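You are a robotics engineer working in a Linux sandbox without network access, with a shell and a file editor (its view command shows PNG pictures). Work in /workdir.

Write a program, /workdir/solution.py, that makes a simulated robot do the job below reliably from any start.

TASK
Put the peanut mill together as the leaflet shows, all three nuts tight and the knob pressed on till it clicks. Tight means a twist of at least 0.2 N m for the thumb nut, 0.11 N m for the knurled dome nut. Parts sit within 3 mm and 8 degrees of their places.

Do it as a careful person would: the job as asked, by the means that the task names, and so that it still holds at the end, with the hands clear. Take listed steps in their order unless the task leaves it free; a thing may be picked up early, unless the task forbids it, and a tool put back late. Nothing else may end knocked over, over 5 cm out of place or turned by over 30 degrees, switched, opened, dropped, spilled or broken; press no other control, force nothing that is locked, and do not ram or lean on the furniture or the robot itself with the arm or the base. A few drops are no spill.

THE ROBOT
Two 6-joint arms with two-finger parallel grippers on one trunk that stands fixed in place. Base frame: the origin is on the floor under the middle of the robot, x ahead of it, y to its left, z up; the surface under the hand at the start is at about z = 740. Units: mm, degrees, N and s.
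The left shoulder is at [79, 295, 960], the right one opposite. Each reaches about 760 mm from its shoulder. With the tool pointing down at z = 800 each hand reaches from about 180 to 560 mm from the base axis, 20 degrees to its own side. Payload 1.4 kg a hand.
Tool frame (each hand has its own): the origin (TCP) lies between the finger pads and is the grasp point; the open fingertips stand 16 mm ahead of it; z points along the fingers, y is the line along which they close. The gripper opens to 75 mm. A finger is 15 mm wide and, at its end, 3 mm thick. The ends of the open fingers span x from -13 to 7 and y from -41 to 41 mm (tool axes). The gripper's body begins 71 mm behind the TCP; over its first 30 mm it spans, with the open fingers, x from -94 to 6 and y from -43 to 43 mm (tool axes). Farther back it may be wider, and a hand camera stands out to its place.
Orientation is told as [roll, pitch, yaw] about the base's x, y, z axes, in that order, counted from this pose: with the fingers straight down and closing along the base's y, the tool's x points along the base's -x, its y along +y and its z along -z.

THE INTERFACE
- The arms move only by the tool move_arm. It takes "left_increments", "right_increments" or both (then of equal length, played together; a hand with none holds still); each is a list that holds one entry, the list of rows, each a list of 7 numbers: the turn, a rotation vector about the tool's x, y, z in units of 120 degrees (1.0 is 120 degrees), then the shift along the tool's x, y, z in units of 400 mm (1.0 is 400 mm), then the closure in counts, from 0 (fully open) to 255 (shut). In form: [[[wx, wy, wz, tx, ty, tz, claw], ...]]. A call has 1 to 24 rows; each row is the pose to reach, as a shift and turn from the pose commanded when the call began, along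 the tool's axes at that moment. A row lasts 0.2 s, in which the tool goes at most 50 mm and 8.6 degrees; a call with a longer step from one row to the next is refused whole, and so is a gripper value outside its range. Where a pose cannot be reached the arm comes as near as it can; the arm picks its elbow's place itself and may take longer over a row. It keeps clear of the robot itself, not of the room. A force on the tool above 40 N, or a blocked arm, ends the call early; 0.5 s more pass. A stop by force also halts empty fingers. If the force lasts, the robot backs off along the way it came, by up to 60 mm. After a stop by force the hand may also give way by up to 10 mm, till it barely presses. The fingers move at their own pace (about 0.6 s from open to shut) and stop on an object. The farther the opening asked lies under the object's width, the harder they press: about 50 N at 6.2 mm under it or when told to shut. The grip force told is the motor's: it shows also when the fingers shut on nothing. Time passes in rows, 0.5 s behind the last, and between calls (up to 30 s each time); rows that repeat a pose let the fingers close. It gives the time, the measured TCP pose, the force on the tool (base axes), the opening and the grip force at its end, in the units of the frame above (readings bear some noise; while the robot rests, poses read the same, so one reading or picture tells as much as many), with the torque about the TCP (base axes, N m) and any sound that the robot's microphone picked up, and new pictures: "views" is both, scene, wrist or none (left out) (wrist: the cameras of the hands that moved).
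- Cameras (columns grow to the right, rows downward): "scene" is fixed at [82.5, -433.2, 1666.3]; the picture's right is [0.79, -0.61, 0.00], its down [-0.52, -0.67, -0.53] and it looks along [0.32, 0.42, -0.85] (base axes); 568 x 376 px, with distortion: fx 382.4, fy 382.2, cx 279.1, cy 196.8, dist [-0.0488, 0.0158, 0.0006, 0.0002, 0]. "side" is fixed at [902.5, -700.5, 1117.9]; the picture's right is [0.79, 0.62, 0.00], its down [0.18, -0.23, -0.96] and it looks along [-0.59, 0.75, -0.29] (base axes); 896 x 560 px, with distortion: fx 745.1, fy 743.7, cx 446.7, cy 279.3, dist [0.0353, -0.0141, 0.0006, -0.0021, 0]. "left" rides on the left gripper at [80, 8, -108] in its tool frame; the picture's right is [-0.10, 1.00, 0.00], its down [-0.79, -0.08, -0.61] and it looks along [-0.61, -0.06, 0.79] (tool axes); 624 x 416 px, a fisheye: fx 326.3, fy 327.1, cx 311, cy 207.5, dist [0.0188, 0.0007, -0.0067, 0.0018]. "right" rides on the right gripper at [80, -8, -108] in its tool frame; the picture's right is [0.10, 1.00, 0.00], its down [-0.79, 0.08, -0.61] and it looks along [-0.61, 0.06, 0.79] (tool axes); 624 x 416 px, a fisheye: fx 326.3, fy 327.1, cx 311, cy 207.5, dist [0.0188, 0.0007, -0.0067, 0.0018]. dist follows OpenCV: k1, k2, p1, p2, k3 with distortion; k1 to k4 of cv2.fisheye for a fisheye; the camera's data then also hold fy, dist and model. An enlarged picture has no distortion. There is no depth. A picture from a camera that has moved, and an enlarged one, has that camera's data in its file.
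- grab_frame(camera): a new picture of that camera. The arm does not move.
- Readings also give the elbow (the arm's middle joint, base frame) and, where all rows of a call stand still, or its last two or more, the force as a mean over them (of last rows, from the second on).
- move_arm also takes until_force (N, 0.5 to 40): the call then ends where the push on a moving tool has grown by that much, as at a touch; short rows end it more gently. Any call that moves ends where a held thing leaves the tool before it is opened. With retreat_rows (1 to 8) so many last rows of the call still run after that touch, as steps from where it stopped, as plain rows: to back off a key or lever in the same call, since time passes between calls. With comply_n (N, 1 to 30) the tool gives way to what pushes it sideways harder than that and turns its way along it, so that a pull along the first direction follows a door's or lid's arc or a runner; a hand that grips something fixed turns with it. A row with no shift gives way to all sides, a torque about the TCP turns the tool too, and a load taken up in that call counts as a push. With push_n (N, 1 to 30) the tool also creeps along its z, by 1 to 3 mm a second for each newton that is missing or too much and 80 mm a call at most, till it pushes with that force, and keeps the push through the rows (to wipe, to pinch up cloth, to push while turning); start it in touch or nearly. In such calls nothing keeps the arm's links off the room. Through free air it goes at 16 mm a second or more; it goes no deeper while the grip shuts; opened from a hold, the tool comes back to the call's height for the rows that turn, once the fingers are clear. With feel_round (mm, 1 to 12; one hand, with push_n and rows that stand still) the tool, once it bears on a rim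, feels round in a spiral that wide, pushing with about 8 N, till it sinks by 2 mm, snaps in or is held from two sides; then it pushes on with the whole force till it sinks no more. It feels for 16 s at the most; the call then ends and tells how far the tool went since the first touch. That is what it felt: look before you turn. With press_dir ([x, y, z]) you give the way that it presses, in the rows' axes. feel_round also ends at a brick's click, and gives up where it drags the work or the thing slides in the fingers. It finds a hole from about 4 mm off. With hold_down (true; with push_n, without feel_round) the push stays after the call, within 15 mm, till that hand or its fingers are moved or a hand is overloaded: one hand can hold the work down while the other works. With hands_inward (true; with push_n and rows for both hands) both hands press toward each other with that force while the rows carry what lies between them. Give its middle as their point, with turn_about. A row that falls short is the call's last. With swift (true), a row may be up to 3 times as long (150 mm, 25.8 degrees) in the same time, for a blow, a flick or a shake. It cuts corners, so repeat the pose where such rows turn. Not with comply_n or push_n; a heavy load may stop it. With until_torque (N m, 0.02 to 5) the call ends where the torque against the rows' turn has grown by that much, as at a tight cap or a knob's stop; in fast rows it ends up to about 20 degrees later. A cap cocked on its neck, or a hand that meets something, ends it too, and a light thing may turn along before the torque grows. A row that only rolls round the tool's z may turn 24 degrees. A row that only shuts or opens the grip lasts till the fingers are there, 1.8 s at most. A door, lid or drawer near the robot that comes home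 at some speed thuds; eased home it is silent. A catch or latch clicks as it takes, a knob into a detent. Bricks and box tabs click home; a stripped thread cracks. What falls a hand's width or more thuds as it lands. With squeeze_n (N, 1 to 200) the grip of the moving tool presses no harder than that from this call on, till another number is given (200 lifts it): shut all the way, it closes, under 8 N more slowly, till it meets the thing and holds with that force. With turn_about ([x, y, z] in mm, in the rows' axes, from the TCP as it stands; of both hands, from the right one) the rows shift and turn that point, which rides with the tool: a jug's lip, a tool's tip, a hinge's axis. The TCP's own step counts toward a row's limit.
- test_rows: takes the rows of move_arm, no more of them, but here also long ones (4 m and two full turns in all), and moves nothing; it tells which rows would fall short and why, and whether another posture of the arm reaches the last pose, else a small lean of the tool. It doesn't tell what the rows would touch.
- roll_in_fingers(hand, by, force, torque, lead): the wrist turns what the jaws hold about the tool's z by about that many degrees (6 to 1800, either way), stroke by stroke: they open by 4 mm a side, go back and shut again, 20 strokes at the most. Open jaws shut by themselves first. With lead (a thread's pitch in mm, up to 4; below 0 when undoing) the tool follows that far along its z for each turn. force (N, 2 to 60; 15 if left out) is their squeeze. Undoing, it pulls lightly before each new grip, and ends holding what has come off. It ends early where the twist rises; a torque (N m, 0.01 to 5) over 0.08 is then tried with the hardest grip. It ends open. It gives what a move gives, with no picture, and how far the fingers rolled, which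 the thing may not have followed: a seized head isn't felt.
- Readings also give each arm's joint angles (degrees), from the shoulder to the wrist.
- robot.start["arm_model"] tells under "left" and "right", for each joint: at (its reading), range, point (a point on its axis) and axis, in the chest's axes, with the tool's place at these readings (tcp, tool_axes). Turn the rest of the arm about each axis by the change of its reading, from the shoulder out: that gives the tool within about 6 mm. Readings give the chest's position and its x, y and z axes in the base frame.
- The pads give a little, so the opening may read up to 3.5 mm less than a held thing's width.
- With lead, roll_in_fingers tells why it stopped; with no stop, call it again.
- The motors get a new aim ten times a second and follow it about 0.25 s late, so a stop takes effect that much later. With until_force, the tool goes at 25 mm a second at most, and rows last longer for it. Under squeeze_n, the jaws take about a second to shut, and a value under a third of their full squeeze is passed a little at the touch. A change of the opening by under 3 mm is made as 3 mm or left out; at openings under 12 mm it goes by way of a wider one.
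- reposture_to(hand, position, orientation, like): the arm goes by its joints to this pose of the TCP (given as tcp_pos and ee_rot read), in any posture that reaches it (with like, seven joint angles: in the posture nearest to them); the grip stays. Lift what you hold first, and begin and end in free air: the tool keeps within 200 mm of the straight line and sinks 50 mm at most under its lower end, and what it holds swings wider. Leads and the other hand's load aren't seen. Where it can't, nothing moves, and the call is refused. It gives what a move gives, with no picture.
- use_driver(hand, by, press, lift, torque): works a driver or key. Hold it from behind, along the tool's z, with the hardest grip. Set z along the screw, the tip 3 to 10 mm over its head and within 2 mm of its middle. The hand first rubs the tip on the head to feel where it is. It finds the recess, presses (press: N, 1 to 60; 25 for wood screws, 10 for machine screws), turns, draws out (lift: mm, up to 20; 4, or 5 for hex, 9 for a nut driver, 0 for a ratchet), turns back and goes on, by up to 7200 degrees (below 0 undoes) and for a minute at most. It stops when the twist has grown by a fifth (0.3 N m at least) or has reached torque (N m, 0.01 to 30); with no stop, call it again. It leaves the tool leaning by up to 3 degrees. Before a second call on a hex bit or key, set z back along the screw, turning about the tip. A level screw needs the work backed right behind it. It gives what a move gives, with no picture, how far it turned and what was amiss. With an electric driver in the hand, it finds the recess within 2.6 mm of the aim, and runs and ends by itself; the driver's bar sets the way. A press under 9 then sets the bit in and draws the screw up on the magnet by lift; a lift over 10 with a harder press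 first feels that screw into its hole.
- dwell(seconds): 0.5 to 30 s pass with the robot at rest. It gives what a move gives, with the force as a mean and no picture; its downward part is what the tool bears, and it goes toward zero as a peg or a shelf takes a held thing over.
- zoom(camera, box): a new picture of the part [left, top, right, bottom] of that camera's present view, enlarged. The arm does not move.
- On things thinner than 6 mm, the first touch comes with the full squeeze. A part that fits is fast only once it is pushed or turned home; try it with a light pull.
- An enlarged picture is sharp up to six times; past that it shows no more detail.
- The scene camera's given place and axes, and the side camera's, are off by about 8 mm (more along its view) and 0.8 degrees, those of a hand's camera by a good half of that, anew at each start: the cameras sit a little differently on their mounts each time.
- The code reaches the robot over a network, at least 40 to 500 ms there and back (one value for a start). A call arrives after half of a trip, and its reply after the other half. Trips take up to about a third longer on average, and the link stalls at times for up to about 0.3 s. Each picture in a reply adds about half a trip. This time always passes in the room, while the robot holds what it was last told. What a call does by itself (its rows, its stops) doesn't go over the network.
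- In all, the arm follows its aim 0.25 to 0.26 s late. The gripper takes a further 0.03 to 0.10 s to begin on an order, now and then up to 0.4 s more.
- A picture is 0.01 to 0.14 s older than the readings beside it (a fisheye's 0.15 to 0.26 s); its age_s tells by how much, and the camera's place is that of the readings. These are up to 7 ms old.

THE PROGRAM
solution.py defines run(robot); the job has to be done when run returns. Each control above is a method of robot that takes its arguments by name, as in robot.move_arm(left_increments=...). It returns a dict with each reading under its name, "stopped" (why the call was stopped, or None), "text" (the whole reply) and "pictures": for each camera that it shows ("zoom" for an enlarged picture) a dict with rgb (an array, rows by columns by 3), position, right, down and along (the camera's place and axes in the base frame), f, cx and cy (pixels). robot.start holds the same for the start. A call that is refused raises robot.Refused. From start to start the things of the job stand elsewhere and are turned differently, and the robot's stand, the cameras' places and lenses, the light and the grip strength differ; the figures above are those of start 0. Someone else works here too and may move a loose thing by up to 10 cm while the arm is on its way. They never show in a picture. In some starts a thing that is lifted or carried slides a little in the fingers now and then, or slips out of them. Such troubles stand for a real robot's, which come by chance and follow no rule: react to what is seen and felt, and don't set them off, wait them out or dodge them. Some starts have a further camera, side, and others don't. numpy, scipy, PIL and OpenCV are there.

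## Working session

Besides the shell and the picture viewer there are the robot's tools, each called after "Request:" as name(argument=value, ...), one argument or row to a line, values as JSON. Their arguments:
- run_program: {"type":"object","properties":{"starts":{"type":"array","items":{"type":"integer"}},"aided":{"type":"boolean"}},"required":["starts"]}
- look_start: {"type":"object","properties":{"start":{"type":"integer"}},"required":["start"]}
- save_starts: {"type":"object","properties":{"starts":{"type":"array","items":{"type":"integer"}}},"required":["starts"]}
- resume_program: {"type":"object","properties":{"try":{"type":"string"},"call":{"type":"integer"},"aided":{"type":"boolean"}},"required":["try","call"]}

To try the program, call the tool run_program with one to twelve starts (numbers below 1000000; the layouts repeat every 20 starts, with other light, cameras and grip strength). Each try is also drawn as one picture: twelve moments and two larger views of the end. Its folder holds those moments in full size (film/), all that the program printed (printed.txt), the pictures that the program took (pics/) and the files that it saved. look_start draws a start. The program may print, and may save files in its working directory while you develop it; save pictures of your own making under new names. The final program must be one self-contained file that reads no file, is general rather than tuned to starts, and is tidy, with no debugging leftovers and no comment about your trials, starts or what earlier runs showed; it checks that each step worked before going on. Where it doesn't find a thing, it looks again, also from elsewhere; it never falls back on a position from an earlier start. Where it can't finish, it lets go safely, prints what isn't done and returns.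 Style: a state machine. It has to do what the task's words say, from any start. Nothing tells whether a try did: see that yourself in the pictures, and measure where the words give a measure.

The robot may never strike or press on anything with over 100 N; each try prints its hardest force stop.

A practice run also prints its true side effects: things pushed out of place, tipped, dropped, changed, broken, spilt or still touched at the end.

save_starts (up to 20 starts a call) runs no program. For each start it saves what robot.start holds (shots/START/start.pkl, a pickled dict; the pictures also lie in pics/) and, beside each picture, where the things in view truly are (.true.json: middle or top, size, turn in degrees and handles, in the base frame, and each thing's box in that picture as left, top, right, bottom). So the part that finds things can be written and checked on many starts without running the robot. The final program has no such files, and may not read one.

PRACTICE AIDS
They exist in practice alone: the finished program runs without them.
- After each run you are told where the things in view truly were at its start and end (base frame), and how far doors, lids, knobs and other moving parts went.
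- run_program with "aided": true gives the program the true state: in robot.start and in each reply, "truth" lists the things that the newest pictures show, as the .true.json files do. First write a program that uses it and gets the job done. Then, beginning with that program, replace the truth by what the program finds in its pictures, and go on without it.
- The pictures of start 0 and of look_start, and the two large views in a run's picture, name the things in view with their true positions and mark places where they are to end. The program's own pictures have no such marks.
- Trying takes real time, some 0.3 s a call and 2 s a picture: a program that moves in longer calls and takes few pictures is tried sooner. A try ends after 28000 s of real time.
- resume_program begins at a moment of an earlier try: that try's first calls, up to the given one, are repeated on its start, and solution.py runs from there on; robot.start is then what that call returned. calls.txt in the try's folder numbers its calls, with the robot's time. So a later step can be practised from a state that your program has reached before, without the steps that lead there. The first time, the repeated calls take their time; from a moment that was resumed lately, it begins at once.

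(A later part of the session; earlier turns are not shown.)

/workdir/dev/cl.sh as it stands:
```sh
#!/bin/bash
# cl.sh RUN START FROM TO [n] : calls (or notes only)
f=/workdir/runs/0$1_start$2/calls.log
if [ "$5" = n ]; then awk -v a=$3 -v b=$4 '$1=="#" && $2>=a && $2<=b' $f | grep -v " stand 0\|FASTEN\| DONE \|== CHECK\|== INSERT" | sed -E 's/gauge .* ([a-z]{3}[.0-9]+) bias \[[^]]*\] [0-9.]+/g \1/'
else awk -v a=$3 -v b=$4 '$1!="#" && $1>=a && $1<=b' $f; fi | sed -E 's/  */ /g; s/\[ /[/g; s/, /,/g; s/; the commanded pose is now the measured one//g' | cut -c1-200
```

Request:
run_program(
  starts=[100,102,104,107,108,109,110,111,112,113,114,119],
  aided=true,
)

```text
start 100: the program ran to its end; ended at 1465 s after 820 calls; force stops 0; side effects: none; picture: runs/027_start100/film.png
truly, at the start (base frame, mm): mill stand middle [440.0, -6.0, 798.0], turned 48.0 degrees; catch cup middle [404.0, 483.0, 767.0], turned -3.0 degrees; mill deck middle [560.0, 325.0, 761.0], turned -90.0 degrees; burr ring middle [475.0, 253.0, 759.0], turned -90.0 degrees; burr shaft middle [480.0, 320.0, 809.0], turned -90.0 degrees; feed auger middle [338.0, 299.0, 764.0], turned -79.0 degrees; seal ring middle [375.0, 387.0, 760.0], turned -90.0 degrees; mill hopper middle [557.0, -314.0, 774.0], turned 66.0 degrees; hopper lid middle [439.0, -218.0, 761.0], turned -88.0 degrees; crank spacer middle [331.0, -261.0, 760.0], turned -88.0 degrees; mill crank middle [384.0, -399.0, 752.0], turned -2.0 degrees; thumb nut middle [431.0, 325.0, 756.0], turned -33.0 degrees; thumb nut middle [334.0, -163.0, 752.0], turned 99.0 degrees; knurled dome nut middle [432.0, -338.0, 758.0], turned 89.0 degrees; crank knob middle [408.0, -290.0, 768.0], turned -97.0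 degrees; crank board middle [436.0, -278.0, 749.0], turned -88.0 degrees
truly, at the end (base frame, mm): mill stand middle [425.0, -11.0, 798.0], turned 86.0 degrees; catch cup middle [425.0, -10.0, 778.0], turned -81.0 degrees; mill deck middle [425.0, -11.0, 822.0], turned -94.0 degrees; burr ring middle [424.0, -11.0, 830.0], turned 177.0 degrees; burr shaft middle [425.0, -11.0, 870.0], turned -125.0 degrees; feed auger middle [425.0, -11.0, 853.0], turned -45.0 degrees; seal ring middle [424.0, -11.0, 832.0], turned -109.0 degrees; mill hopper middle [425.0, -11.0, 860.0], turned 86.0 degrees; hopper lid middle [439.0, -218.0, 761.0], turned -88.0 degrees; crank spacer middle [331.0, -261.0, 760.0], turned -88.0 degrees; mill crank middle [384.0, -399.0, 752.0], turned -2.0 degrees; thumb nut middle [431.0, 64.0, 848.0], turned -92.0 degrees; thumb nut middle [334.0, -163.0, 752.0], turned 99.0 degrees; knurled dome nut middle [432.0, -338.0, 758.0], turned 89.0 degrees; crank knob middle [408.0, -290.0, 768.0], turned -97.0 degrees; burr board middle [460.0, 325.0, 749.0], turned -90.0 degrees
239 FIND: not found: lid, crank
807 PICK: no hand can take the right nut
812 PICK: no hand can take the right nut
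816 PICK: no hand can take the right nut
820 PICK: no hand can take the right nut
calls 820 cpu 259 MB 268

start 102: the program ran to its end; ended at 2916 s after 1491 calls; force stops 0; side effects: none; picture: runs/027_start102/film.png
truly, at the start (base frame, mm): mill stand middle [587.0, -16.0, 798.0], turned -97.0 degrees; catch cup middle [526.0, 450.0, 767.0], turned 56.0 degrees; mill deck middle [726.0, 266.0, 761.0], turned 108.0 degrees; burr ring middle [459.0, 268.0, 756.0], turned 149.0 degrees; burr shaft middle [630.0, 270.0, 809.0], turned -90.0 degrees; feed auger middle [568.0, 133.0, 750.0], turned 5.0 degrees; seal ring middle [525.0, 337.0, 760.0], turned -90.0 degrees; mill hopper middle [749.0, -388.0, 774.0], turned -55.0 degrees; hopper lid middle [601.0, -238.0, 761.0], turned -26.0 degrees; crank spacer middle [505.0, -305.0, 760.0], turned -90.0 degrees; mill crank middle [508.0, -453.0, 758.0], turned -125.0 degrees; thumb nut middle [575.0, 257.0, 756.0], turned -176.0 degrees; thumb nut middle [494.0, -241.0, 756.0], turned -45.0 degrees; knurled dome nut middle [619.0, -448.0, 753.0], turned 10.0 degrees; crank knob middle [555.0, -379.0, 768.0], turned 77.0 degrees; crank board middle [610.0, -325.0, 749.0], turned -90.0 degrees
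truly, at the end (base frame, mm): mill stand middle [509.0, -6.0, 798.0], turned -91.0 degrees; catch cup middle [509.0, -7.0, 778.0], turned 18.0 degrees; mill deck middle [509.0, -7.0, 822.0], turned 89.0 degrees; burr ring middle [509.0, -7.0, 830.0], turned 60.0 degrees; burr shaft middle [509.0, -7.0, 871.0], turned 149.0 degrees; feed auger middle [509.0, -7.0, 853.0], turned 83.0 degrees; seal ring middle [508.0, -7.0, 832.0], turned -120.0 degrees; mill hopper middle [509.0, -7.0, 860.0], turned -91.0 degrees; hopper lid middle [509.0, -7.0, 891.0], turned 35.0 degrees; crank spacer middle [509.0, -8.0, 906.0], turned -16.0 degrees; mill crank middle [510.0, 27.0, 918.0], turned 89.0 degrees; thumb nut middle [510.0, 69.0, 848.0], turned 131.0 degrees; thumb nut middle [507.0, -81.0, 848.0], turned -66.0 degrees; knurled dome nut middle [509.0, -7.0, 930.0], turned -60.0 degrees; crank knob middle [510.0, 62.0, 928.0], turned 146.0 degrees; crank board middle [610.0, -325.0, 749.0], turned -90.0 degrees
551 INSERT: the right arm stopped: out of reach
936 PICK: the lid is not where it was
1415 FASTEN: the left arm stopped: stopped in row 8 (left hand): the arm was blocked; the commanded pose is now the measured one
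1418 RECOVER: the left arm stopped: out of reach
The mill is assembled.
calls 1491 cpu 220 MB 270

start 104: the program ran to its end; ended at 1015 s after 621 calls; force stops 0; side effects: none; picture: runs/027_start104/film.png
truly, at the start (base frame, mm): mill stand middle [523.0, -158.0, 798.0], turned -15.0 degrees; catch cup middle [400.0, 347.0, 767.0], turned -33.0 degrees; mill deck middle [610.0, 175.0, 761.0], turned -90.0 degrees; burr ring middle [486.0, 84.0, 759.0], turned 119.0 degrees; burr shaft middle [530.0, 170.0, 809.0], turned -90.0 degrees; feed auger middle [380.0, 172.0, 764.0], turned 127.0 degrees; seal ring middle [425.0, 237.0, 760.0], turned -90.0 degrees; mill hopper middle [637.0, -461.0, 774.0], turned -109.0 degrees; hopper lid middle [414.0, -336.0, 761.0], turned 7.0 degrees; crank spacer middle [405.0, -405.0, 760.0], turned -90.0 degrees; mill crank middle [501.0, -564.0, 751.0], turned -172.0 degrees; thumb nut middle [361.0, 70.0, 750.0], turned 122.0 degrees; thumb nut middle [450.0, -396.0, 756.0], turned 90.0 degrees; knurled dome nut middle [520.0, -428.0, 758.0], turned 47.0 degrees; crank knob middle [544.0, -619.0, 759.0], turned 36.0 degrees; crank board middle [510.0, -425.0, 749.0], turned -90.0 degrees
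truly, at the end (base frame, mm): mill stand middle [443.0, -213.0, 798.0], turned -104.0 degrees; catch cup middle [443.0, -214.0, 778.0], turned -51.0 degrees; mill deck middle [443.0, -213.0, 822.0], turned -104.0 degrees; burr ring middle [444.0, -212.0, 830.0], turned 77.0 degrees; burr shaft middle [446.0, -214.0, 871.0], turned -137.0 degrees; feed auger middle [446.0, -214.0, 854.0], turned 13.0 degrees; seal ring middle [444.0, -212.0, 832.0], turned -162.0 degrees; mill hopper middle [459.0, -218.0, 862.0], turned -111.0 degrees; hopper lid middle [413.0, -345.0, 761.0], turned 8.0 degrees; crank spacer middle [405.0, -414.0, 760.0], turned -90.0 degrees; mill crank middle [501.0, -564.0, 751.0], turned -172.0 degrees; thumb nut middle [407.0, -29.0, 747.0], turned 126.0 degrees; thumb nut middle [450.0, -406.0, 756.0], turned 90.0 degrees; knurled dome nut middle [520.0, -437.0, 758.0], turned 47.0 degrees; crank knob middle [544.0, -619.0, 759.0], turned 36.0 degrees; burr board middle [510.0, 175.0, 749.0], turned -90.0 degrees
  File "solution.py", line 2602, in logged
    r=f(*a,**k); g(r,*a,**k); return r
                 ~^^^^^^^^^^
  File "solution.py", line 2628, in _
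    def _(r,sc,a,t,*x): overlay(f'{TAP.n:04d}_seated_{t.kind}',TAP.matches); note('seated',t.name,r,round(agreement(TAP.matches),2),(t.T-seat_pose(sc,t))[:3,3],t.T[:2,2]/DEG,brief(TAP.truth.get(t.name)))
                                                                                                                                     ~~~^~~~~~~~~~~~~~~~
TypeError: unsupported operand type(s) for -: 'NoneType' and 'float'

calls 621 cpu 137 MB 262

start 107: the program ran to its end; ended at 3073 s after 1439 calls; force stops 0; side effects: none; picture: runs/027_start107/film.png
truly, at the start (base frame, mm): mill stand middle [530.0, -101.0, 798.0], turned 34.0 degrees; catch cup middle [419.0, 393.0, 767.0], turned 162.0 degrees; mill deck middle [602.0, 284.0, 761.0], turned 161.0 degrees; burr ring middle [312.0, 165.0, 757.0], turned -126.0 degrees; burr shaft middle [480.0, 220.0, 809.0], turned -90.0 degrees; feed auger middle [619.0, 200.0, 750.0], turned 92.0 degrees; seal ring middle [375.0, 287.0, 760.0], turned -90.0 degrees; mill hopper middle [578.0, -403.0, 774.0], turned -96.0 degrees; hopper lid middle [487.0, -340.0, 761.0], turned -81.0 degrees; crank spacer middle [355.0, -355.0, 760.0], turned -90.0 degrees; mill crank middle [400.0, -421.0, 769.0], turned -90.0 degrees; thumb nut middle [453.0, 161.0, 756.0], turned -133.0 degrees; thumb nut middle [310.0, -429.0, 750.0], turned 69.0 degrees; knurled dome nut middle [458.0, -494.0, 753.0], turned 31.0 degrees; crank knob middle [426.0, -552.0, 759.0], turned -121.0 degrees; crank board middle [460.0, -375.0, 749.0], turned -90.0 degrees
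truly, at the end (base frame, mm): mill stand middle [393.0, -35.0, 798.0], turned 80.0 degrees; catch cup middle [393.0, -36.0, 778.0], turned 93.0 degrees; mill deck middle [394.0, -36.0, 822.0], turned 80.0 degrees; burr ring middle [394.0, -35.0, 830.0], turned 119.0 degrees; burr shaft middle [394.0, -35.0, 871.0], turned 17.0 degrees; feed auger middle [394.0, -35.0, 853.0], turned -8.0 degrees; seal ring middle [393.0, -36.0, 832.0], turned -98.0 degrees; mill hopper middle [394.0, -35.0, 860.0], turned -100.0 degrees; hopper lid middle [394.0, -35.0, 891.0], turned -49.0 degrees; crank spacer middle [394.0, -35.0, 906.0], turned -113.0 degrees; mill crank middle [402.0, -1.0, 917.0], turned 77.0 degrees; thumb nut middle [406.0, 39.0, 848.0], turned -177.0 degrees; thumb nut middle [380.0, -109.0, 848.0], turned -12.0 degrees; knurled dome nut middle [394.0, -34.0, 930.0], turned -71.0 degrees; crank knob middle [410.0, 33.0, 927.0], turned -42.0 degrees; crank board middle [460.0, -375.0, 749.0], turned -90.0 degrees
327 PICK: the left arm stopped: out of reach
350 INSERT: no free way for the right arm
The mill is assembled.
calls 1439 cpu 205 MB 268

start 108: the program ran to its end; ended at 2637 s after 1538 calls; force stops 0; side effects: none; picture: runs/027_start108/film.png
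truly, at the start (base frame, mm): mill stand middle [483.0, -91.0, 798.0], turned -65.0 degrees; catch cup middle [592.0, 338.0, 767.0], turned -120.0 degrees; mill deck middle [610.0, 175.0, 761.0], turned -90.0 degrees; burr ring middle [359.0, 241.0, 756.0], turned -13.0 degrees; burr shaft middle [530.0, 170.0, 809.0], turned -90.0 degrees; feed auger middle [377.0, 173.0, 764.0], turned -37.0 degrees; seal ring middle [425.0, 237.0, 760.0], turned -90.0 degrees; mill hopper middle [617.0, -422.0, 774.0], turned -87.0 degrees; hopper lid middle [407.0, -317.0, 759.0], turned 98.0 degrees; crank spacer middle [414.0, -413.0, 760.0], turned -87.0 degrees; mill crank middle [464.0, -517.0, 760.0], turned -174.0 degrees; thumb nut middle [454.0, 101.0, 756.0], turned -44.0 degrees; thumb nut middle [371.0, -458.0, 750.0], turned -141.0 degrees; knurled dome nut middle [560.0, -532.0, 758.0], turned 163.0 degrees; crank knob middle [463.0, -582.0, 759.0], turned -9.0 degrees; crank board middle [520.0, -427.0, 749.0], turned -87.0 degrees
truly, at the end (base frame, mm): mill stand middle [410.0, -106.0, 798.0], turned -86.0 degrees; catch cup middle [409.0, -105.0, 778.0], turned -178.0 degrees; mill deck middle [409.0, -106.0, 822.0], turned -86.0 degrees; burr ring middle [410.0, -106.0, 830.0], turned -113.0 degrees; burr shaft middle [410.0, -105.0, 871.0], turned 91.0 degrees; feed auger middle [410.0, -106.0, 853.0], turned 92.0 degrees; seal ring middle [409.0, -105.0, 832.0], turned -140.0 degrees; mill hopper middle [410.0, -106.0, 860.0], turned -87.0 degrees; hopper lid middle [410.0, -105.0, 891.0], turned 50.0 degrees; crank spacer middle [410.0, -105.0, 906.0], turned -104.0 degrees; mill crank middle [409.0, -70.0, 918.0], turned 91.0 degrees; thumb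 nut middle [405.0, -31.0, 848.0], turned -80.0 degrees; thumb nut middle [415.0, -181.0, 848.0], turned 97.0 degrees; knurled dome nut middle [410.0, -104.0, 930.0], turned 61.0 degrees; crank knob middle [409.0, -35.0, 927.0], turned 42.0 degrees; crank board middle [520.0, -427.0, 749.0], turned -87.0 degrees
1353 PICK: the knob is not where it was
The mill is assembled.
calls 1538 cpu 219 MB 269

start 109: the program ran to its end; ended at 2439 s after 1361 calls; force stops 0; side effects: none; picture: runs/027_start109/film.png
truly, at the start (base frame, mm): mill stand middle [573.0, -28.0, 798.0], turned 46.0 degrees; catch cup middle [572.0, 402.0, 772.0], turned 44.0 degrees; mill deck middle [660.0, 275.0, 761.0], turned -90.0 degrees; burr ring middle [478.0, 241.0, 759.0], turned 140.0 degrees; burr shaft middle [580.0, 270.0, 809.0], turned -90.0 degrees; feed auger middle [424.0, 225.0, 764.0], turned -92.0 degrees; seal ring middle [475.0, 337.0, 760.0], turned -90.0 degrees; mill hopper middle [690.0, -350.0, 774.0], turned -51.0 degrees; hopper lid middle [565.0, -265.0, 761.0], turned -90.0 degrees; crank spacer middle [455.0, -305.0, 760.0], turned -90.0 degrees; mill crank middle [479.0, -374.0, 760.0], turned 173.0 degrees; thumb nut middle [523.0, 187.0, 756.0], turned -179.0 degrees; thumb nut middle [560.0, -205.0, 750.0], turned -87.0 degrees; knurled dome nut middle [517.0, -494.0, 749.0], turned -101.0 degrees; crank knob middle [575.0, -340.0, 768.0], turned -90.0 degrees; crank board middle [560.0, -325.0, 749.0], turned -90.0 degrees
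truly, at the end (base frame, mm): mill stand middle [451.0, -11.0, 798.0], turned 86.0 degrees; catch cup middle [451.0, -12.0, 778.0], turned 15.0 degrees; mill deck middle [450.0, -12.0, 822.0], turned -94.0 degrees; burr ring middle [451.0, -11.0, 830.0], turned 113.0 degrees; burr shaft middle [451.0, -11.0, 871.0], turned 144.0 degrees; feed auger middle [451.0, -11.0, 853.0], turned -163.0 degrees; seal ring middle [450.0, -11.0, 832.0], turned -120.0 degrees; mill hopper middle [451.0, -12.0, 860.0], turned -94.0 degrees; hopper lid middle [451.0, -11.0, 891.0], turned -49.0 degrees; crank spacer middle [451.0, -10.0, 906.0], turned -72.0 degrees; mill crank middle [455.0, 24.0, 918.0], turned 84.0 degrees; thumb nut middle [456.0, 64.0, 848.0], turned 137.0 degrees; thumb nut middle [446.0, -86.0, 848.0], turned -163.0 degrees; knurled dome nut middle [451.0, -9.0, 930.0], turned -142.0 degrees; crank knob middle [458.0, 59.0, 927.0], turned -48.0 degrees; burr board middle [560.0, 275.0, 749.0], turned -90.0 degrees
The mill is assembled.
calls 1361 cpu 218 MB 270

start 110: the program ran to its end; ended at 2625 s after 1461 calls; force stops 0; side effects: none; picture: runs/027_start110/film.png
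truly, at the start (base frame, mm): mill stand middle [530.0, 18.0, 798.0], turned -59.0 degrees; catch cup middle [585.0, 411.0, 771.0], turned -85.0 degrees; mill deck middle [660.0, 275.0, 761.0], turned -90.0 degrees; burr ring middle [575.0, 203.0, 759.0], turned -90.0 degrees; burr shaft middle [580.0, 270.0, 809.0], turned -90.0 degrees; feed auger middle [392.0, 249.0, 750.0], turned 96.0 degrees; seal ring middle [475.0, 337.0, 760.0], turned -90.0 degrees; mill hopper middle [659.0, -425.0, 774.0], turned -109.0 degrees; hopper lid middle [542.0, -290.0, 761.0], turned -11.0 degrees; crank spacer middle [455.0, -290.0, 760.0], turned -105.0 degrees; mill crank middle [496.0, -443.0, 753.0], turned 162.0 degrees; thumb nut middle [513.0, 234.0, 756.0], turned 89.0 degrees; thumb nut middle [429.0, -355.0, 756.0], turned -44.0 degrees; knurled dome nut middle [545.0, -414.0, 758.0], turned -105.0 degrees; crank knob middle [533.0, -359.0, 768.0], turned 33.0 degrees; crank board middle [551.0, -338.0, 749.0], turned -105.0 degrees
truly, at the end (base frame, mm): mill stand middle [451.0, -24.0, 798.0], turned -85.0 degrees; catch cup middle [451.0, -25.0, 778.0], turned -142.0 degrees; mill deck middle [451.0, -25.0, 822.0], turned -85.0 degrees; burr ring middle [451.0, -25.0, 830.0], turned -142.0 degrees; burr shaft middle [451.0, -26.0, 870.0], turned -83.0 degrees; feed auger middle [451.0, -26.0, 853.0], turned 62.0 degrees; seal ring middle [451.0, -25.0, 832.0], turned -130.0 degrees; mill hopper middle [451.0, -25.0, 860.0], turned -85.0 degrees; hopper lid middle [451.0, -25.0, 891.0], turned 20.0 degrees; crank spacer middle [451.0, -26.0, 906.0], turned -93.0 degrees; mill crank middle [447.0, 9.0, 918.0], turned 97.0 degrees; thumb nut middle [444.0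, 50.0, 848.0], turned 54.0 degrees; thumb nut middle [457.0, -99.0, 848.0], turned -32.0 degrees; knurled dome nut middle [451.0, -26.0, 930.0], turned 29.0 degrees; crank knob middle [442.0, 43.0, 928.0], turned 79.0 degrees; crank board middle [551.0, -338.0, 749.0], turned -105.0 degrees
1428 FASTEN: the right arm stopped: stopped in row 8 (right hand): the arm was blocked; the commanded pose is now the measured one
The mill is assembled.
calls 1461 cpu 208 MB 268

start 111: the program ran to its end; ended at 2635 s after 1503 calls; force stops 0; side effects: none; picture: runs/027_start111/film.png
truly, at the start (base frame, mm): mill stand middle [608.0, -84.0, 798.0], turned -1.0 degrees; catch cup middle [499.0, 436.0, 767.0], turned 85.0 degrees; mill deck middle [653.0, 168.0, 761.0], turned 170.0 degrees; burr ring middle [408.0, 304.0, 756.0], turned 19.0 degrees; burr shaft middle [580.0, 270.0, 809.0], turned -90.0 degrees; feed auger middle [504.0, 224.0, 764.0], turned -4.0 degrees; seal ring middle [475.0, 337.0, 760.0], turned -90.0 degrees; mill hopper middle [667.0, -367.0, 774.0], turned 111.0 degrees; hopper lid middle [589.0, -220.0, 761.0], turned 164.0 degrees; crank spacer middle [455.0, -305.0, 760.0], turned -90.0 degrees; mill crank middle [500.0, -371.0, 769.0], turned -90.0 degrees; thumb nut middle [413.0, 206.0, 752.0], turned -81.0 degrees; thumb nut middle [527.0, -294.0, 756.0], turned 90.0 degrees; knurled dome nut middle [649.0, -497.0, 749.0], turned -90.0 degrees; crank knob middle [551.0, -367.0, 767.0], turned -135.0 degrees; burr board middle [560.0, 275.0, 749.0], turned -90.0 degrees
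truly, at the end (base frame, mm): mill stand middle [449.0, -32.0, 798.0], turned -83.0 degrees; catch cup middle [449.0, -33.0, 778.0], turned 33.0 degrees; mill deck middle [448.0, -32.0, 822.0], turned 97.0 degrees; burr ring middle [449.0, -32.0, 830.0], turned -97.0 degrees; burr shaft middle [448.0, -31.0, 871.0], turned 93.0 degrees; feed auger middle [448.0, -31.0, 853.0], turned 176.0 degrees; seal ring middle [448.0, -32.0, 832.0], turned -121.0 degrees; mill hopper middle [449.0, -32.0, 860.0], turned 96.0 degrees; hopper lid middle [449.0, -31.0, 891.0], turned -171.0 degrees; crank spacer middle [449.0, -30.0, 906.0], turned -74.0 degrees; mill crank middle [447.0, 4.0, 918.0], turned 93.0 degrees; thumb nut middle [440.0, 43.0, 848.0], turned -33.0 degrees; thumb nut middle [457.0, -106.0, 848.0], turned 89.0 degrees; knurled dome nut middle [449.0, -30.0, 930.0], turned 176.0 degrees; crank knob middle [445.0, 39.0, 927.0], turned -85.0 degrees; burr board middle [560.0, 275.0, 749.0], turned -90.0 degrees
The mill is assembled.
calls 1503 cpu 215 MB 268

start 112: the program ran to its end; ended at 2498 s after 1336 calls; force stops 0; side effects: none; picture: runs/027_start112/film.png
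truly, at the start (base frame, mm): mill stand middle [618.0, 27.0, 798.0], turned 84.0 degrees; catch cup middle [520.0, 431.0, 767.0], turned 120.0 degrees; mill deck middle [705.0, 300.0, 760.0], turned 73.0 degrees; burr ring middle [503.0, 203.0, 759.0], turned 19.0 degrees; burr shaft middle [580.0, 270.0, 809.0], turned -90.0 degrees; feed auger middle [572.0, 225.0, 764.0], turned 142.0 degrees; seal ring middle [475.0, 337.0, 760.0], turned -90.0 degrees; mill hopper middle [681.0, -360.0, 774.0], turned -151.0 degrees; hopper lid middle [550.0, -234.0, 761.0], turned -99.0 degrees; crank spacer middle [431.0, -305.0, 760.0], turned -90.0 degrees; mill crank middle [453.0, -417.0, 765.0], turned 27.0 degrees; thumb nut middle [433.0, 206.0, 756.0], turned -178.0 degrees; thumb nut middle [413.0, -207.0, 752.0], turned -179.0 degrees; knurled dome nut middle [649.0, -491.0, 749.0], turned 81.0 degrees; crank knob middle [487.0, -357.0, 768.0], turned 87.0 degrees; crank board middle [536.0, -325.0, 749.0], turned -90.0 degrees
truly, at the end (base frame, mm): mill stand middle [446.0, -7.0, 798.0], turned 87.0 degrees; catch cup middle [446.0, -8.0, 778.0], turned 77.0 degrees; mill deck middle [445.0, -7.0, 822.0], turned 87.0 degrees; burr ring middle [446.0, -7.0, 830.0], turned 2.0 degrees; burr shaft middle [446.0, -6.0, 871.0], turned 149.0 degrees; feed auger middle [446.0, -7.0, 853.0], turned 23.0 degrees; seal ring middle [446.0, -6.0, 832.0], turned -122.0 degrees; mill hopper middle [447.0, -7.0, 860.0], turned -93.0 degrees; hopper lid middle [446.0, -6.0, 891.0], turned -70.0 degrees; crank spacer middle [446.0, -6.0, 906.0], turned -42.0 degrees; mill crank middle [447.0, 28.0, 918.0], turned 89.0 degrees; thumb nut middle [450.0, 68.0, 848.0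], turned 138.0 degrees; thumb nut middle [443.0, -82.0, 848.0], turned 140.0 degrees; knurled dome nut middle [447.0, -6.0, 930.0], turned 19.0 degrees; crank knob middle [448.0, 63.0, 928.0], turned 122.0 degrees; crank board middle [536.0, -325.0, 749.0], turned -90.0 degrees
1287 FASTEN: the crank does not show on the shaft
The mill is assembled.
calls 1336 cpu 200 MB 263

start 113: the program ran to its end; ended at 2620 s after 1439 calls; force stops 0; side effects: none; picture: runs/027_start113/film.png
truly, at the start (base frame, mm): mill stand middle [427.0, -1.0, 798.0], turned -16.0 degrees; catch cup middle [395.0, 497.0, 767.0], turned 24.0 degrees; mill deck middle [564.0, 280.0, 761.0], turned -101.0 degrees; burr ring middle [389.0, 317.0, 759.0], turned -111.0 degrees; burr shaft middle [477.0, 324.0, 809.0], turned -89.0 degrees; feed auger middle [357.0, 189.0, 750.0], turned 1.0 degrees; seal ring middle [371.0, 389.0, 760.0], turned -89.0 degrees; mill hopper middle [557.0, -275.0, 774.0], turned -90.0 degrees; hopper lid middle [451.0, -167.0, 761.0], turned 176.0 degrees; crank spacer middle [355.0, -255.0, 760.0], turned -90.0 degrees; mill crank middle [528.0, -413.0, 751.0], turned 28.0 degrees; thumb nut middle [308.0, 295.0, 751.0], turned 20.0 degrees; thumb nut middle [327.0, -205.0, 756.0], turned 87.0 degrees; knurled dome nut middle [429.0, -424.0, 749.0], turned -77.0 degrees; crank knob middle [447.0, -314.0, 768.0], turned 123.0 degrees; burr board middle [457.0, 329.0, 749.0], turned -89.0 degrees
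truly, at the end (base frame, mm): mill stand middle [428.0, -4.0, 798.0], turned -82.0 degrees; catch cup middle [428.0, -5.0, 778.0], turned -46.0 degrees; mill deck middle [428.0, -5.0, 822.0], turned -82.0 degrees; burr ring middle [427.0, -5.0, 830.0], turned 146.0 degrees; burr shaft middle [428.0, -4.0, 871.0], turned 157.0 degrees; feed auger middle [428.0, -4.0, 853.0], turned -155.0 degrees; seal ring middle [426.0, -5.0, 832.0], turned -166.0 degrees; mill hopper middle [428.0, -5.0, 860.0], turned -82.0 degrees; hopper lid middle [428.0, -4.0, 891.0], turned -172.0 degrees; crank spacer middle [429.0, -4.0, 906.0], turned -38.0 degrees; mill crank middle [425.0, 31.0, 918.0], turned 97.0 degrees; thumb nut middle [418.0, 70.0, 848.0], turned 56.0 degrees; thumb nut middle [438.0, -79.0, 848.0], turned 78.0 degrees; knurled dome nut middle [429.0, -3.0, 930.0], turned 157.0 degrees; crank knob middle [420.0, 65.0, 927.0], turned 134.0 degrees; burr board middle [457.0, 329.0, 749.0], turned -89.0 degrees
524 PICK: the left arm stopped: stopped in row 2 (left hand): the held thing left the tool; the commanded pose is now the measured one
The mill is assembled.
calls 1439 cpu 204 MB 260

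start 114: the program ran to its end; ended at 2563 s after 1395 calls; force stops 0; side effects: none; picture: runs/027_start114/film.png
truly, at the start (base frame, mm): mill stand middle [474.0, -214.0, 798.0], turned 4.0 degrees; catch cup middle [445.0, 253.0, 776.0], turned 97.0 degrees; mill deck middle [562.0, 129.0, 761.0], turned 103.0 degrees; burr ring middle [475.0, 103.0, 759.0], turned -90.0 degrees; burr shaft middle [480.0, 170.0, 809.0], turned -90.0 degrees; feed auger middle [420.0, 74.0, 764.0], turned 11.0 degrees; seal ring middle [375.0, 237.0, 760.0], turned -90.0 degrees; mill hopper middle [557.0, -425.0, 774.0], turned -90.0 degrees; hopper lid middle [422.0, -340.0, 761.0], turned 170.0 degrees; crank spacer middle [355.0, -405.0, 760.0], turned -90.0 degrees; mill crank middle [474.0, -432.0, 760.0], turned 96.0 degrees; thumb nut middle [312.0, 248.0, 751.0], turned 53.0 degrees; thumb nut middle [311.0, -331.0, 751.0], turned -38.0 degrees; knurled dome nut middle [388.0, -590.0, 749.0], turned 160.0 degrees; crank knob middle [458.0, -510.0, 768.0], turned -102.0 degrees; burr board middle [460.0, 175.0, 749.0], turned -90.0 degrees
truly, at the end (base frame, mm): mill stand middle [412.0, -100.0, 798.0], turned -85.0 degrees; catch cup middle [412.0, -101.0, 778.0], turned 92.0 degrees; mill deck middle [411.0, -100.0, 822.0], turned 95.0 degrees; burr ring middle [411.0, -99.0, 830.0], turned -156.0 degrees; burr shaft middle [411.0, -99.0, 871.0], turned 32.0 degrees; feed auger middle [411.0, -100.0, 853.0], turned 170.0 degrees; seal ring middle [410.0, -99.0, 832.0], turned -156.0 degrees; mill hopper middle [412.0, -99.0, 860.0], turned -85.0 degrees; hopper lid middle [412.0, -99.0, 891.0], turned 145.0 degrees; crank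 spacer middle [411.0, -98.0, 906.0], turned -110.0 degrees; mill crank middle [410.0, -64.0, 918.0], turned 92.0 degrees; thumb nut middle [405.0, -25.0, 848.0], turned 98.0 degrees; thumb nut middle [419.0, -175.0, 848.0], turned -131.0 degrees; knurled dome nut middle [411.0, -98.0, 930.0], turned 28.0 degrees; crank knob middle [409.0, -29.0, 927.0], turned -47.0 degrees; crank board middle [460.0, -425.0, 749.0], turned -90.0 degrees
The mill is assembled.
calls 1395 cpu 206 MB 263

start 119: the program ran to its end; ended at 2567 s after 1346 calls; force stops 0; side effects: none; picture: runs/027_start119/film.png
truly, at the start (base frame, mm): mill stand middle [549.0, -51.0, 798.0], turned -19.0 degrees; catch cup middle [487.0, 447.0, 767.0], turned 133.0 degrees; mill deck middle [613.0, 247.0, 761.0], turned -76.0 degrees; burr ring middle [500.0, 184.0, 759.0], turned -112.0 degrees; burr shaft middle [525.0, 268.0, 809.0], turned -91.0 degrees; feed auger middle [347.0, 256.0, 750.0], turned 92.0 degrees; seal ring middle [421.0, 337.0, 760.0], turned -91.0 degrees; mill hopper middle [656.0, -358.0, 774.0], turned -111.0 degrees; hopper lid middle [458.0, -211.0, 760.0], turned -90.0 degrees; crank spacer middle [405.0, -305.0, 760.0], turned -90.0 degrees; mill crank middle [404.0, -419.0, 760.0], turned 180.0 degrees; thumb nut middle [442.0, 217.0, 756.0], turned -64.0 degrees; thumb nut middle [377.0, -206.0, 751.0], turned 70.0 degrees; knurled dome nut middle [539.0, -479.0, 749.0], turned -41.0 degrees; crank knob middle [558.0, -378.0, 768.0], turned -117.0 degrees; burr board middle [505.0, 274.0, 749.0], turned -91.0 degrees
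truly, at the end (base frame, mm): mill stand middle [415.0, -29.0, 798.0], turned -78.0 degrees; catch cup middle [414.0, -30.0, 778.0], turned 71.0 degrees; mill deck middle [414.0, -29.0, 822.0], turned -78.0 degrees; burr ring middle [413.0, -28.0, 830.0], turned -143.0 degrees; burr shaft middle [414.0, -28.0, 871.0], turned -78.0 degrees; feed auger middle [414.0, -29.0, 853.0], turned 79.0 degrees; seal ring middle [413.0, -28.0, 832.0], turned -139.0 degrees; mill hopper middle [414.0, -29.0, 860.0], turned -78.0 degrees; hopper lid middle [414.0, -28.0, 891.0], turned -60.0 degrees; crank spacer middle [414.0, -28.0, 906.0], turned -97.0 degrees; mill crank middle [407.0, 6.0, 918.0], turned 102.0 degrees; thumb nut middle [399.0, 44.0, 848.0], turned -104.0 degrees; thumb nut middle [430.0, -103.0, 848.0], turned 36.0 degrees; knurled dome nut middle [414.0, -28.0, 930.0], turned 124.0 degrees; crank knob middle [400.0, 40.0, 928.0], turned -75.0 degrees; crank board middle [510.0, -325.0, 749.0], turned -90.0 degrees
The mill is assembled.
calls 1346 cpu 218 MB 264
```

```bash
cd /workdir/dev; ./cl.sh 27 104 200 621 n | cut -c1-210 | grep -v measure | tail -75
```

```text
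# 461 step aim 94.9 at [0.3 -0.2 92.6] trim [0.8 0.3 -1.2] [0. -0.4 0. ]
# 462 step aim 92.4 at [-0.4 0.2 88.7] trim [0.8 0.3 -1.2] [0. -0.4 0. ]
# 463 step aim 84.4 at [-0.3 -1.1 82.8] trim [0.8 0.3 -1.2] [0. -0.4 0. ]
# 464 step aim 76.4 at [0.1 -0.2 75.5] trim [0.8 0.3 -1.2] [0. -0.4 0. ]
# 465 step aim 68.4 at [0.1 0.4 67.5] trim [0.8 0.3 -1.2] [0. -0.4 0. ]
# 466 step aim 60.4 at [0.3 0.5 61.4] trim [0.8 0.3 -1.2] [0. -0.4 0. ]
# 467 step aim 52.4 at [-0.1 -0.1 54.5] trim [0.8 0.3 -1.2] [0. -0.4 0. ]
# 468 step aim 44.4 at [0. -0. 46.8] trim [0.8 0.3 -1.2] [0. -0.4 0. ]
# 469 step aim 36.4 at [-0. 0. 38.1] trim [0.8 0.3 -1.2] [0. -0.4 0. ]
# 470 step aim 28.4 at [-0.3 0.8 29.9] trim [0.8 0.3 -1.2] [0. -0.4 0. ]
# 471 step aim 20.4 at [-0.2 0.8 21.4] trim [0.8 0.3 -1.2] [0. -0.4 0. ]
# 472 step aim 12.4 at [-0.4 0.8 13.5] trim [0.8 0.3 -1.2] [0. -0.4 0. ]
# 473 step aim 4.4 at [-0.6 1. 4.8] trim [0.8 0.3 -1.2] [0. -0.4 0. ]
# 474 step aim -0.4 at [-1.1 1.1 0.4] trim [0.8 0.3 -1.2] [0. -0.4 0. ]
# 479 g sha.98
# 479 seated auger True 0.94 [-0.23 0.36 0.13] [0.26 -0.52] [414,-105,853] yaw 31 tilt 0 z [838,868]
# 479 == PICK seal t 788 cpu 115
# 479 plan seal left score 7.1 open 70.3 tilt 45 q [-13. 24. 145. -34. -9. -11.] rest 3 
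# 484 close seal 0.99 [426.06 239.89 759.84] [425,237,760] yaw -90 tilt 0 z [758,762]
# 488 grip seal 35.2
# 500 g aug.78 rel [4.24 1.83 124.88] lean [-0.36 0.79] yaw 31.0 [416,-101,955] yaw -142 tilt 1 z [953,958]
# 503 g sea.93 rel [-0.62 -1.02 119.76] lean [-1.3 -0.75] yaw 26.1 [413,-106,951] yaw -142 tilt 0 z [949,953]
# 508 g sea.93 rel [-0.82 -3. 21.2 ] lean [1.68 0.38] yaw 30.9 [413,-107,853] yaw -142 tilt 2 z [850,856]
# 509 step aim 16.0 at [0. 1.9 13. ] trim [1.6 -0.3 -0.9] [0.2 -0.2 -0.1]
# 510 step aim 16.0 at [0.4 0.5 13.4] trim [1.6 -0.7 -0.9] [0.2 -0.2 -0.1]
# 512 g sea.95 rel [0.86 0.32 14.36] lean [-0.14 0.48] yaw 33.2 [415,-104,846] yaw -142 tilt 1 z [844,849]
# 513 step aim 14.5 at [-0.8 0.3 13. ] trim [2.2 -0.5 -0.9] [0.2 -0.2 0.1]
# 514 step aim 13.5 at [-0.4 -0. 13.5] trim [2.4 -0.2 -0.9] [0.2 -0.2 0.2]
# 515 step aim 11.0 at [-0. -0.4 12.3] trim [2.4 0. -0.9] [0.2 -0.2 0.3]
# 516 step aim 8.5 at [0.9 -0.2 9.6] trim [2.4 0. -0.9] [0.2 -0.2 0.3]
# 517 step aim 6.0 at [1.8 -1.6 8.8] trim [2.4 0. -0.9] [0.2 -0.2 0.3]
# 521 feel aim -1.1 at [-1.4 3.5 0.9] trim [-0.9 0.3 -0.9] [-0.1 0.5 -0.1]
# 521 feel True 0.9
# 526 g aug.97
# 526 seated seal True 0.99 [-0.6 0.38 -0.01] [0.14 0.03] [413,-103,832] yaw -142 tilt 0 z [830,834]
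# 526 == PICK hopper t 869 cpu 123
# 526 plan hopper right score 10.6 open 75.0 tilt 35 q [-17. 62. 59. 24. -7. -12.] rest 0.0 
# 531 close hopper 0.9 [634.28 -463.31 774.21] [637,-461,774] yaw -109 tilt 0 z [749,800]
# 538 grip hopper 60.1
# 550 g sea.97 rel [4.37 0.09 124.55] lean [-1.02 -0.02] yaw -0.2 [417,-104,985] yaw -84 tilt 1 z [959,1012]
# 554 g hop.92 rel [-0.28 0.67 116.05] lean [-0.07 -0.38] yaw -0.0 [413,-103,975] yaw -83 tilt 0 z [949,1001]
# 559 g hop.92 rel [-0.88 -0.81 28.8 ] lean [0.22 0.03] yaw -0.1 [413,-104,888] yaw -83 tilt 0 z [863,914]
# 560 step aim 28.0 at [0.1 0.6 29.1] trim [-0.1 -0.1 -1.4] [-0.2 0.1 0.1]
# 561 step aim 25.0 at [-0.5 0.5 25.1] trim [-0.1 -0.6 -1.4] [-0.2 0.1 0.1]
# 563 g hop.92 rel [-0.44 -0.58 24.72] lean [0.15 -0.04] yaw -0.0 [414,-104,884] yaw -83 tilt 0 z [859,910]
# 564 step aim 24.3 at [-0.1 -0.1 24.7] trim [-0.1 -0.6 -1.4] [-0.2 0.1 0.1]
# 565 step aim 21.8 at [0.8 -0.2 21.7] trim [-0.1 -0.6 -1.4] [-0.2 0.1 0.1]
# 566 step aim 19.3 at [0.8 -0.3 19.4] trim [-0.1 -0.6 -1.4] [-0.2 0.1 0.1]
# 567 step aim 16.8 at [0.5 -0.3 16.9] trim [-0.1 -0.6 -1.4] [-0.2 0.1 0.1]
# 568 step aim 8.8 at [0.2 -0.4 9.9] trim [-0.1 -0.6 -1.4] [-0.2 0.1 0.1]
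# 569 step aim 0.8 at [0.6 -0. 2. ] trim [-0.1 -0.6 -1.4] [-0.2 0.1 0.1]
# 570 step aim -1.7 at [1. -0.4 0.8] trim [-0.1 -0.6 -1.4] [-0.2 0.1 0.1]
# 571 step aim -4.2 at [0.9 -0.2 0.7] trim [-0.1 -0.6 -1.4] [-0.2 0.1 0.1]
# 576 g sea.86
# 576 seated hopper True 0.87 [0.18 -0.18 0.1 ] [0.3 -0.15] [415,-104,860] yaw -83 tilt 0 z [834,885]
# 576 == PICK left nut t 937 cpu 131
# 576 plan left nut right score 6.2 open 33 tilt 15 q [61. 41. 118. -26. 30. 8.] rest 8 
# 581 close left nut 1.01 [358.74 66.08 750.84] [361,70,750] yaw 122 tilt 38 z [734,767]
# 586 grip left nut 25.7
# 598 g hop.49 rel [1.9 0.11 41.28] lean [-0.12 -0.2 ] yaw -0.7 [409,-31,889] yaw 126 tilt 0 z [881,896]
# 603 g nut.89 rel [-1.28 -3.29 27.72] lean [2.06 1.19] yaw 8.4 [407,-32,873] yaw 126 tilt 0 z [865,880]
# 604 step aim 22.5 at [0.5 -0.7 19.1] trim [0.1 1.5 -1.8] [0. -0.4 0. ]
# 606 g nut.81 rel [2.99 -0.49 16.82] lean [-0.79 -0.49] yaw 8.3 [409,-31,864] yaw 126 tilt 2 z [856,872]
# 607 step aim 22.5 at [-0.8 -1.1 17.7] trim [1. 1.8 -1.8] [0. -0.4 0. ]
# 608 step aim 22.5 at [-1.1 -0.7 17.6] trim [2. 1.8 -1.8] [0. -0.4 0. ]
# 609 step aim 22.5 at [-0.3 -0.3 18.6] trim [2.3 1.8 -1.8] [0. -0.4 0. ]
# 610 step aim 20.0 at [0.5 0.7 18.4] trim [2.3 1.8 -1.8] [0. -0.4 0. ]
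# 611 step aim 17.5 at [1.3 1.7 17.9] trim [2.3 1.8 -1.8] [0. -0.4 0. ]
# 613 feel aim 17.5 at [-1.7 -1.3 14.6] trim [0.4 0.5 -1.8] [0. -0.1 0. ]
# 613 feel True 14.6
# 614 step aim 15.0 at [0.3 1.4 13.1] trim [0.4 0.5 -1.8] [0. -0.1 0. ]
# 615 step aim 12.5 at [1.2 1.6 12.1] trim [0.4 0.5 -1.8] [0. -0.1 0. ]
# 616 step aim 8.4 at [1. 1.3 8.2] trim [0.4 0.5 -1.8] [0. -0.1 0. ]
# 618 TEXT None ['heard: thud']
# 621 g hop.58
```

```bash
cd /workdir/dev; cat cl.sh; awk '$2>=576 && $2<=621' ../runs/027_start104/notes.log | cut -c1-220; ./cl.sh 27 104 576 598 | grep -v '^#' | cut -c1-200; ls ../runs/027_start104/film
```

```text
#!/bin/bash
# cl.sh RUN START FROM TO [n] : calls (or notes only)
f=/workdir/runs/0$1_start$2/calls.log
if [ "$5" = n ]; then awk -v a=$3 -v b=$4 '$1=="#" && $2>=a && $2<=b' $f | grep -v " stand 0\|FASTEN\| DONE \|== CHECK\|== INSERT" | sed -E 's/gauge .* ([a-z]{3}[.0-9]+) bias \[[^]]*\] [0-9.]+/g \1/'
else awk -v a=$3 -v b=$4 '$1!="#" && $1>=a && $1<=b' $f; fi | sed -E 's/  */ /g; s/\[ /[/g; s/, /,/g; s/; the commanded pose is now the measured one//g' | cut -c1-200
# 576 gauge sta.87 cup.87 dec.95 sha.73 aug.71 sea.86 bias [-0.2  0.3 -0.1] 0.3
# 576 seated hopper True 0.87 [ 0.18 -0.18  0.1 ] [ 0.3  -0.15] [415, -104, 860] yaw -83 tilt 0 z [834, 885]
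# 576 == FASTEN hopper t 937 cpu 131
# 576 DONE hopper [415, -104, 860] yaw -83 tilt 0 z [834, 885]
# 576 == PICK left nut t 937 cpu 131
# 576 plan left nut right score 6.2 open 33 tilt 15 q [ 61.  41. 118. -26.  30.   8.] rest 8 
# 581 close left nut 1.01 [358.74  66.08 750.84] [361, 70, 750] yaw 122 tilt 38 z [734, 767]
# 586 grip left nut 25.7
# 587 == INSERT left nut t 961 cpu 133
# 590 stand 0.92 [ 412.22 -105.95] lean 0 yaw 96 | [414, -103, 798] yaw -83 tilt 0 z [740, 856]
# 598 gauge sta.23 cup.39 dec.39 rin.72 sha.52 aug.67 sea.53 hop.49 bias [-0.4  1.2  0.8] 0.1 rel [ 1.9   0.11 41.28] lean [-0.12 -0.2 ] yaw -0.7 [409, -31, 889] yaw 126 tilt 0 z [881, 896]
# 603 gauge sta.34 dec.50 sha.69 sea.64 hop.54 nut.89 bias [-1.  -0.1  1.4] 0.1 rel [-1.28 -3.29 27.72] lean [2.06 1.19] yaw 8.4 [407, -32, 873] yaw 126 tilt 0 z [865, 880]
# 606 gauge sta.48 cup.56 dec.52 sha.66 sea.52 hop.61 nut.81 bias [-0.2 -0.3  0.9] 0.1 rel [ 2.99 -0.49 16.82] lean [-0.79 -0.49] yaw 8.3 [409, -31, 864] yaw 126 tilt 2 z [856, 872]
# 613 feel True 14.6
# 618 TEXT None ['heard: thud']
# 619 == CHECK left nut t 1014 cpu 136
# 621 gauge sta.49 cup.49 dec.53 sea.59 hop.58 bias [ 0.4 -0.1 -0.6] 0.1
577 943.8 l pick>travel>sweep 13 [339.9,365.6,976.7] [-0.8,-19.5,1.6] F [-0.8,0.3,-1.2] M [0.0,-0.03,-0.03] 74.8 0.0 
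578 945.0 r pick>pick>jaws 2 squeeze_n=200 [382.6,-117.0,911.3] [0.1,-35.5,22.4] F [0.0,0.0,0.0] M [-0.01,-0.06,0.0] 45.1 0.0 
579 949.9 r pick>travel>sweep 21 [318.7,59.6,794.9] [-21.5,-49.9,49.8] F [0.5,1.7,0.7] M [-0.02,0.03,0.01] 45.1 0.0 
580 951.1 r close_look>snap>come_to_rest seconds=0.5 [318.1,58.6,794.1] [-21.5,-49.8,49.8] F [-0.2,0.7,0.2] M [-0.05,0.03,0.01] 45.1 0.0 
582 952.5 r pick>pick>jaws 2 squeeze_n=200 [318.1,58.1,793.7] [-21.5,-49.8,49.8] F [-0.9,-0.8,-0.6] M [0.01,-0.01,-0.04] 33.0 0.0 
583 954.2 r pick>settle>line 5 [332.6,61.9,779.2] [-21.8,-49.6,50.0] F [-0.5,-0.3,1.2] M [0.0,-0.03,-0.06] 33.0 0.0 
584 955.2 r pick>settle>line 2 [333.0,62.8,776.9] [-21.8,-49.5,50.0] F [-0.1,-0.8,0.7] M [-0.01,-0.02,-0.04] 33.0 0.0 
585 957.0 r pick>settle>line 6 [348.4,69.3,764.5] [-21.6,-49.8,50.0] F [-1.3,-1.0,2.8] M [0.03,0.02,0.01] 33.0 0.1 
586 958.2 r pick>grip_on>jaws 2 squeeze_n=200.0 [348.7,70.7,764.9] [-21.6,-50.0,50.0] F [0.2,-1.4,0.1] M [0.08,-0.03,-0.01] 25.7 52.3 
587 960.7 r pick>pick>line 9 [348.7,67.7,790.0] [-22.0,-49.1,50.1] F [0.1,0.4,-2.3] M [0.02,0.05,0.0] 25.7 52.0 
588 964.4 l look_from>travel>sweep 14 [401.0,94.7,978.0] [-1.0,-33.2,-86.9] F [-3.2,0.3,-0.5] M [0.0,-0.02,0.04] 74.8 0.0 
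589 965.5 r glance>snap>come_to_rest seconds=0.5 [348.8,67.8,790.3] [-22.0,-49.2,50.0] F [0.3,-0.2,-1.5] M [0.0,0.01,0.01] 25.7 51.8 
592 971.9 r hover>travel>sweep 24 [344.0,-370.5,979.9] [-1.0,-21.0,1.4] F [0.9,-0.6,-1.7] M [-0.02,0.02,0.01] 25.7 51.8 
593 976.1 r hover>travel>sweep 18 [406.1,-29.5,904.1] [0.2,-16.7,36.9] F [-1.1,-1.6,-1.2] M [-0.02,0.0,-0.02] 25.7 52.0 
594 978.6 l look_from>travel>sweep 9 [330.9,63.4,945.1] [-2.0,-48.1,-52.7] F [2.1,-1.2,1.3] M [0.11,0.09,-0.04] 74.8 0.0 
595 979.7 r __init__>snap>come_to_rest seconds=0.5 [406.2,-29.4,904.1] [0.2,-16.7,36.9] F [-1.5,-1.1,-1.5] M [-0.01,-0.01,0.0] 25.7 51.9 
597 981.1 r __init__>snap>come_to_rest seconds=0.5 [406.2,-29.4,904.2] [0.2,-16.7,36.9] F [0.0,-0.8,-0.4] M [0.0,-0.03,0.01] 25.7 51.7 
00_0s.png
01_39s.png
02_73s.png
03_97s.png
04_155s.png
05_241s.png
06_339s.png
07_468s.png
08_647s.png
09_757s.png
10_885s.png
11_1015s.png
```

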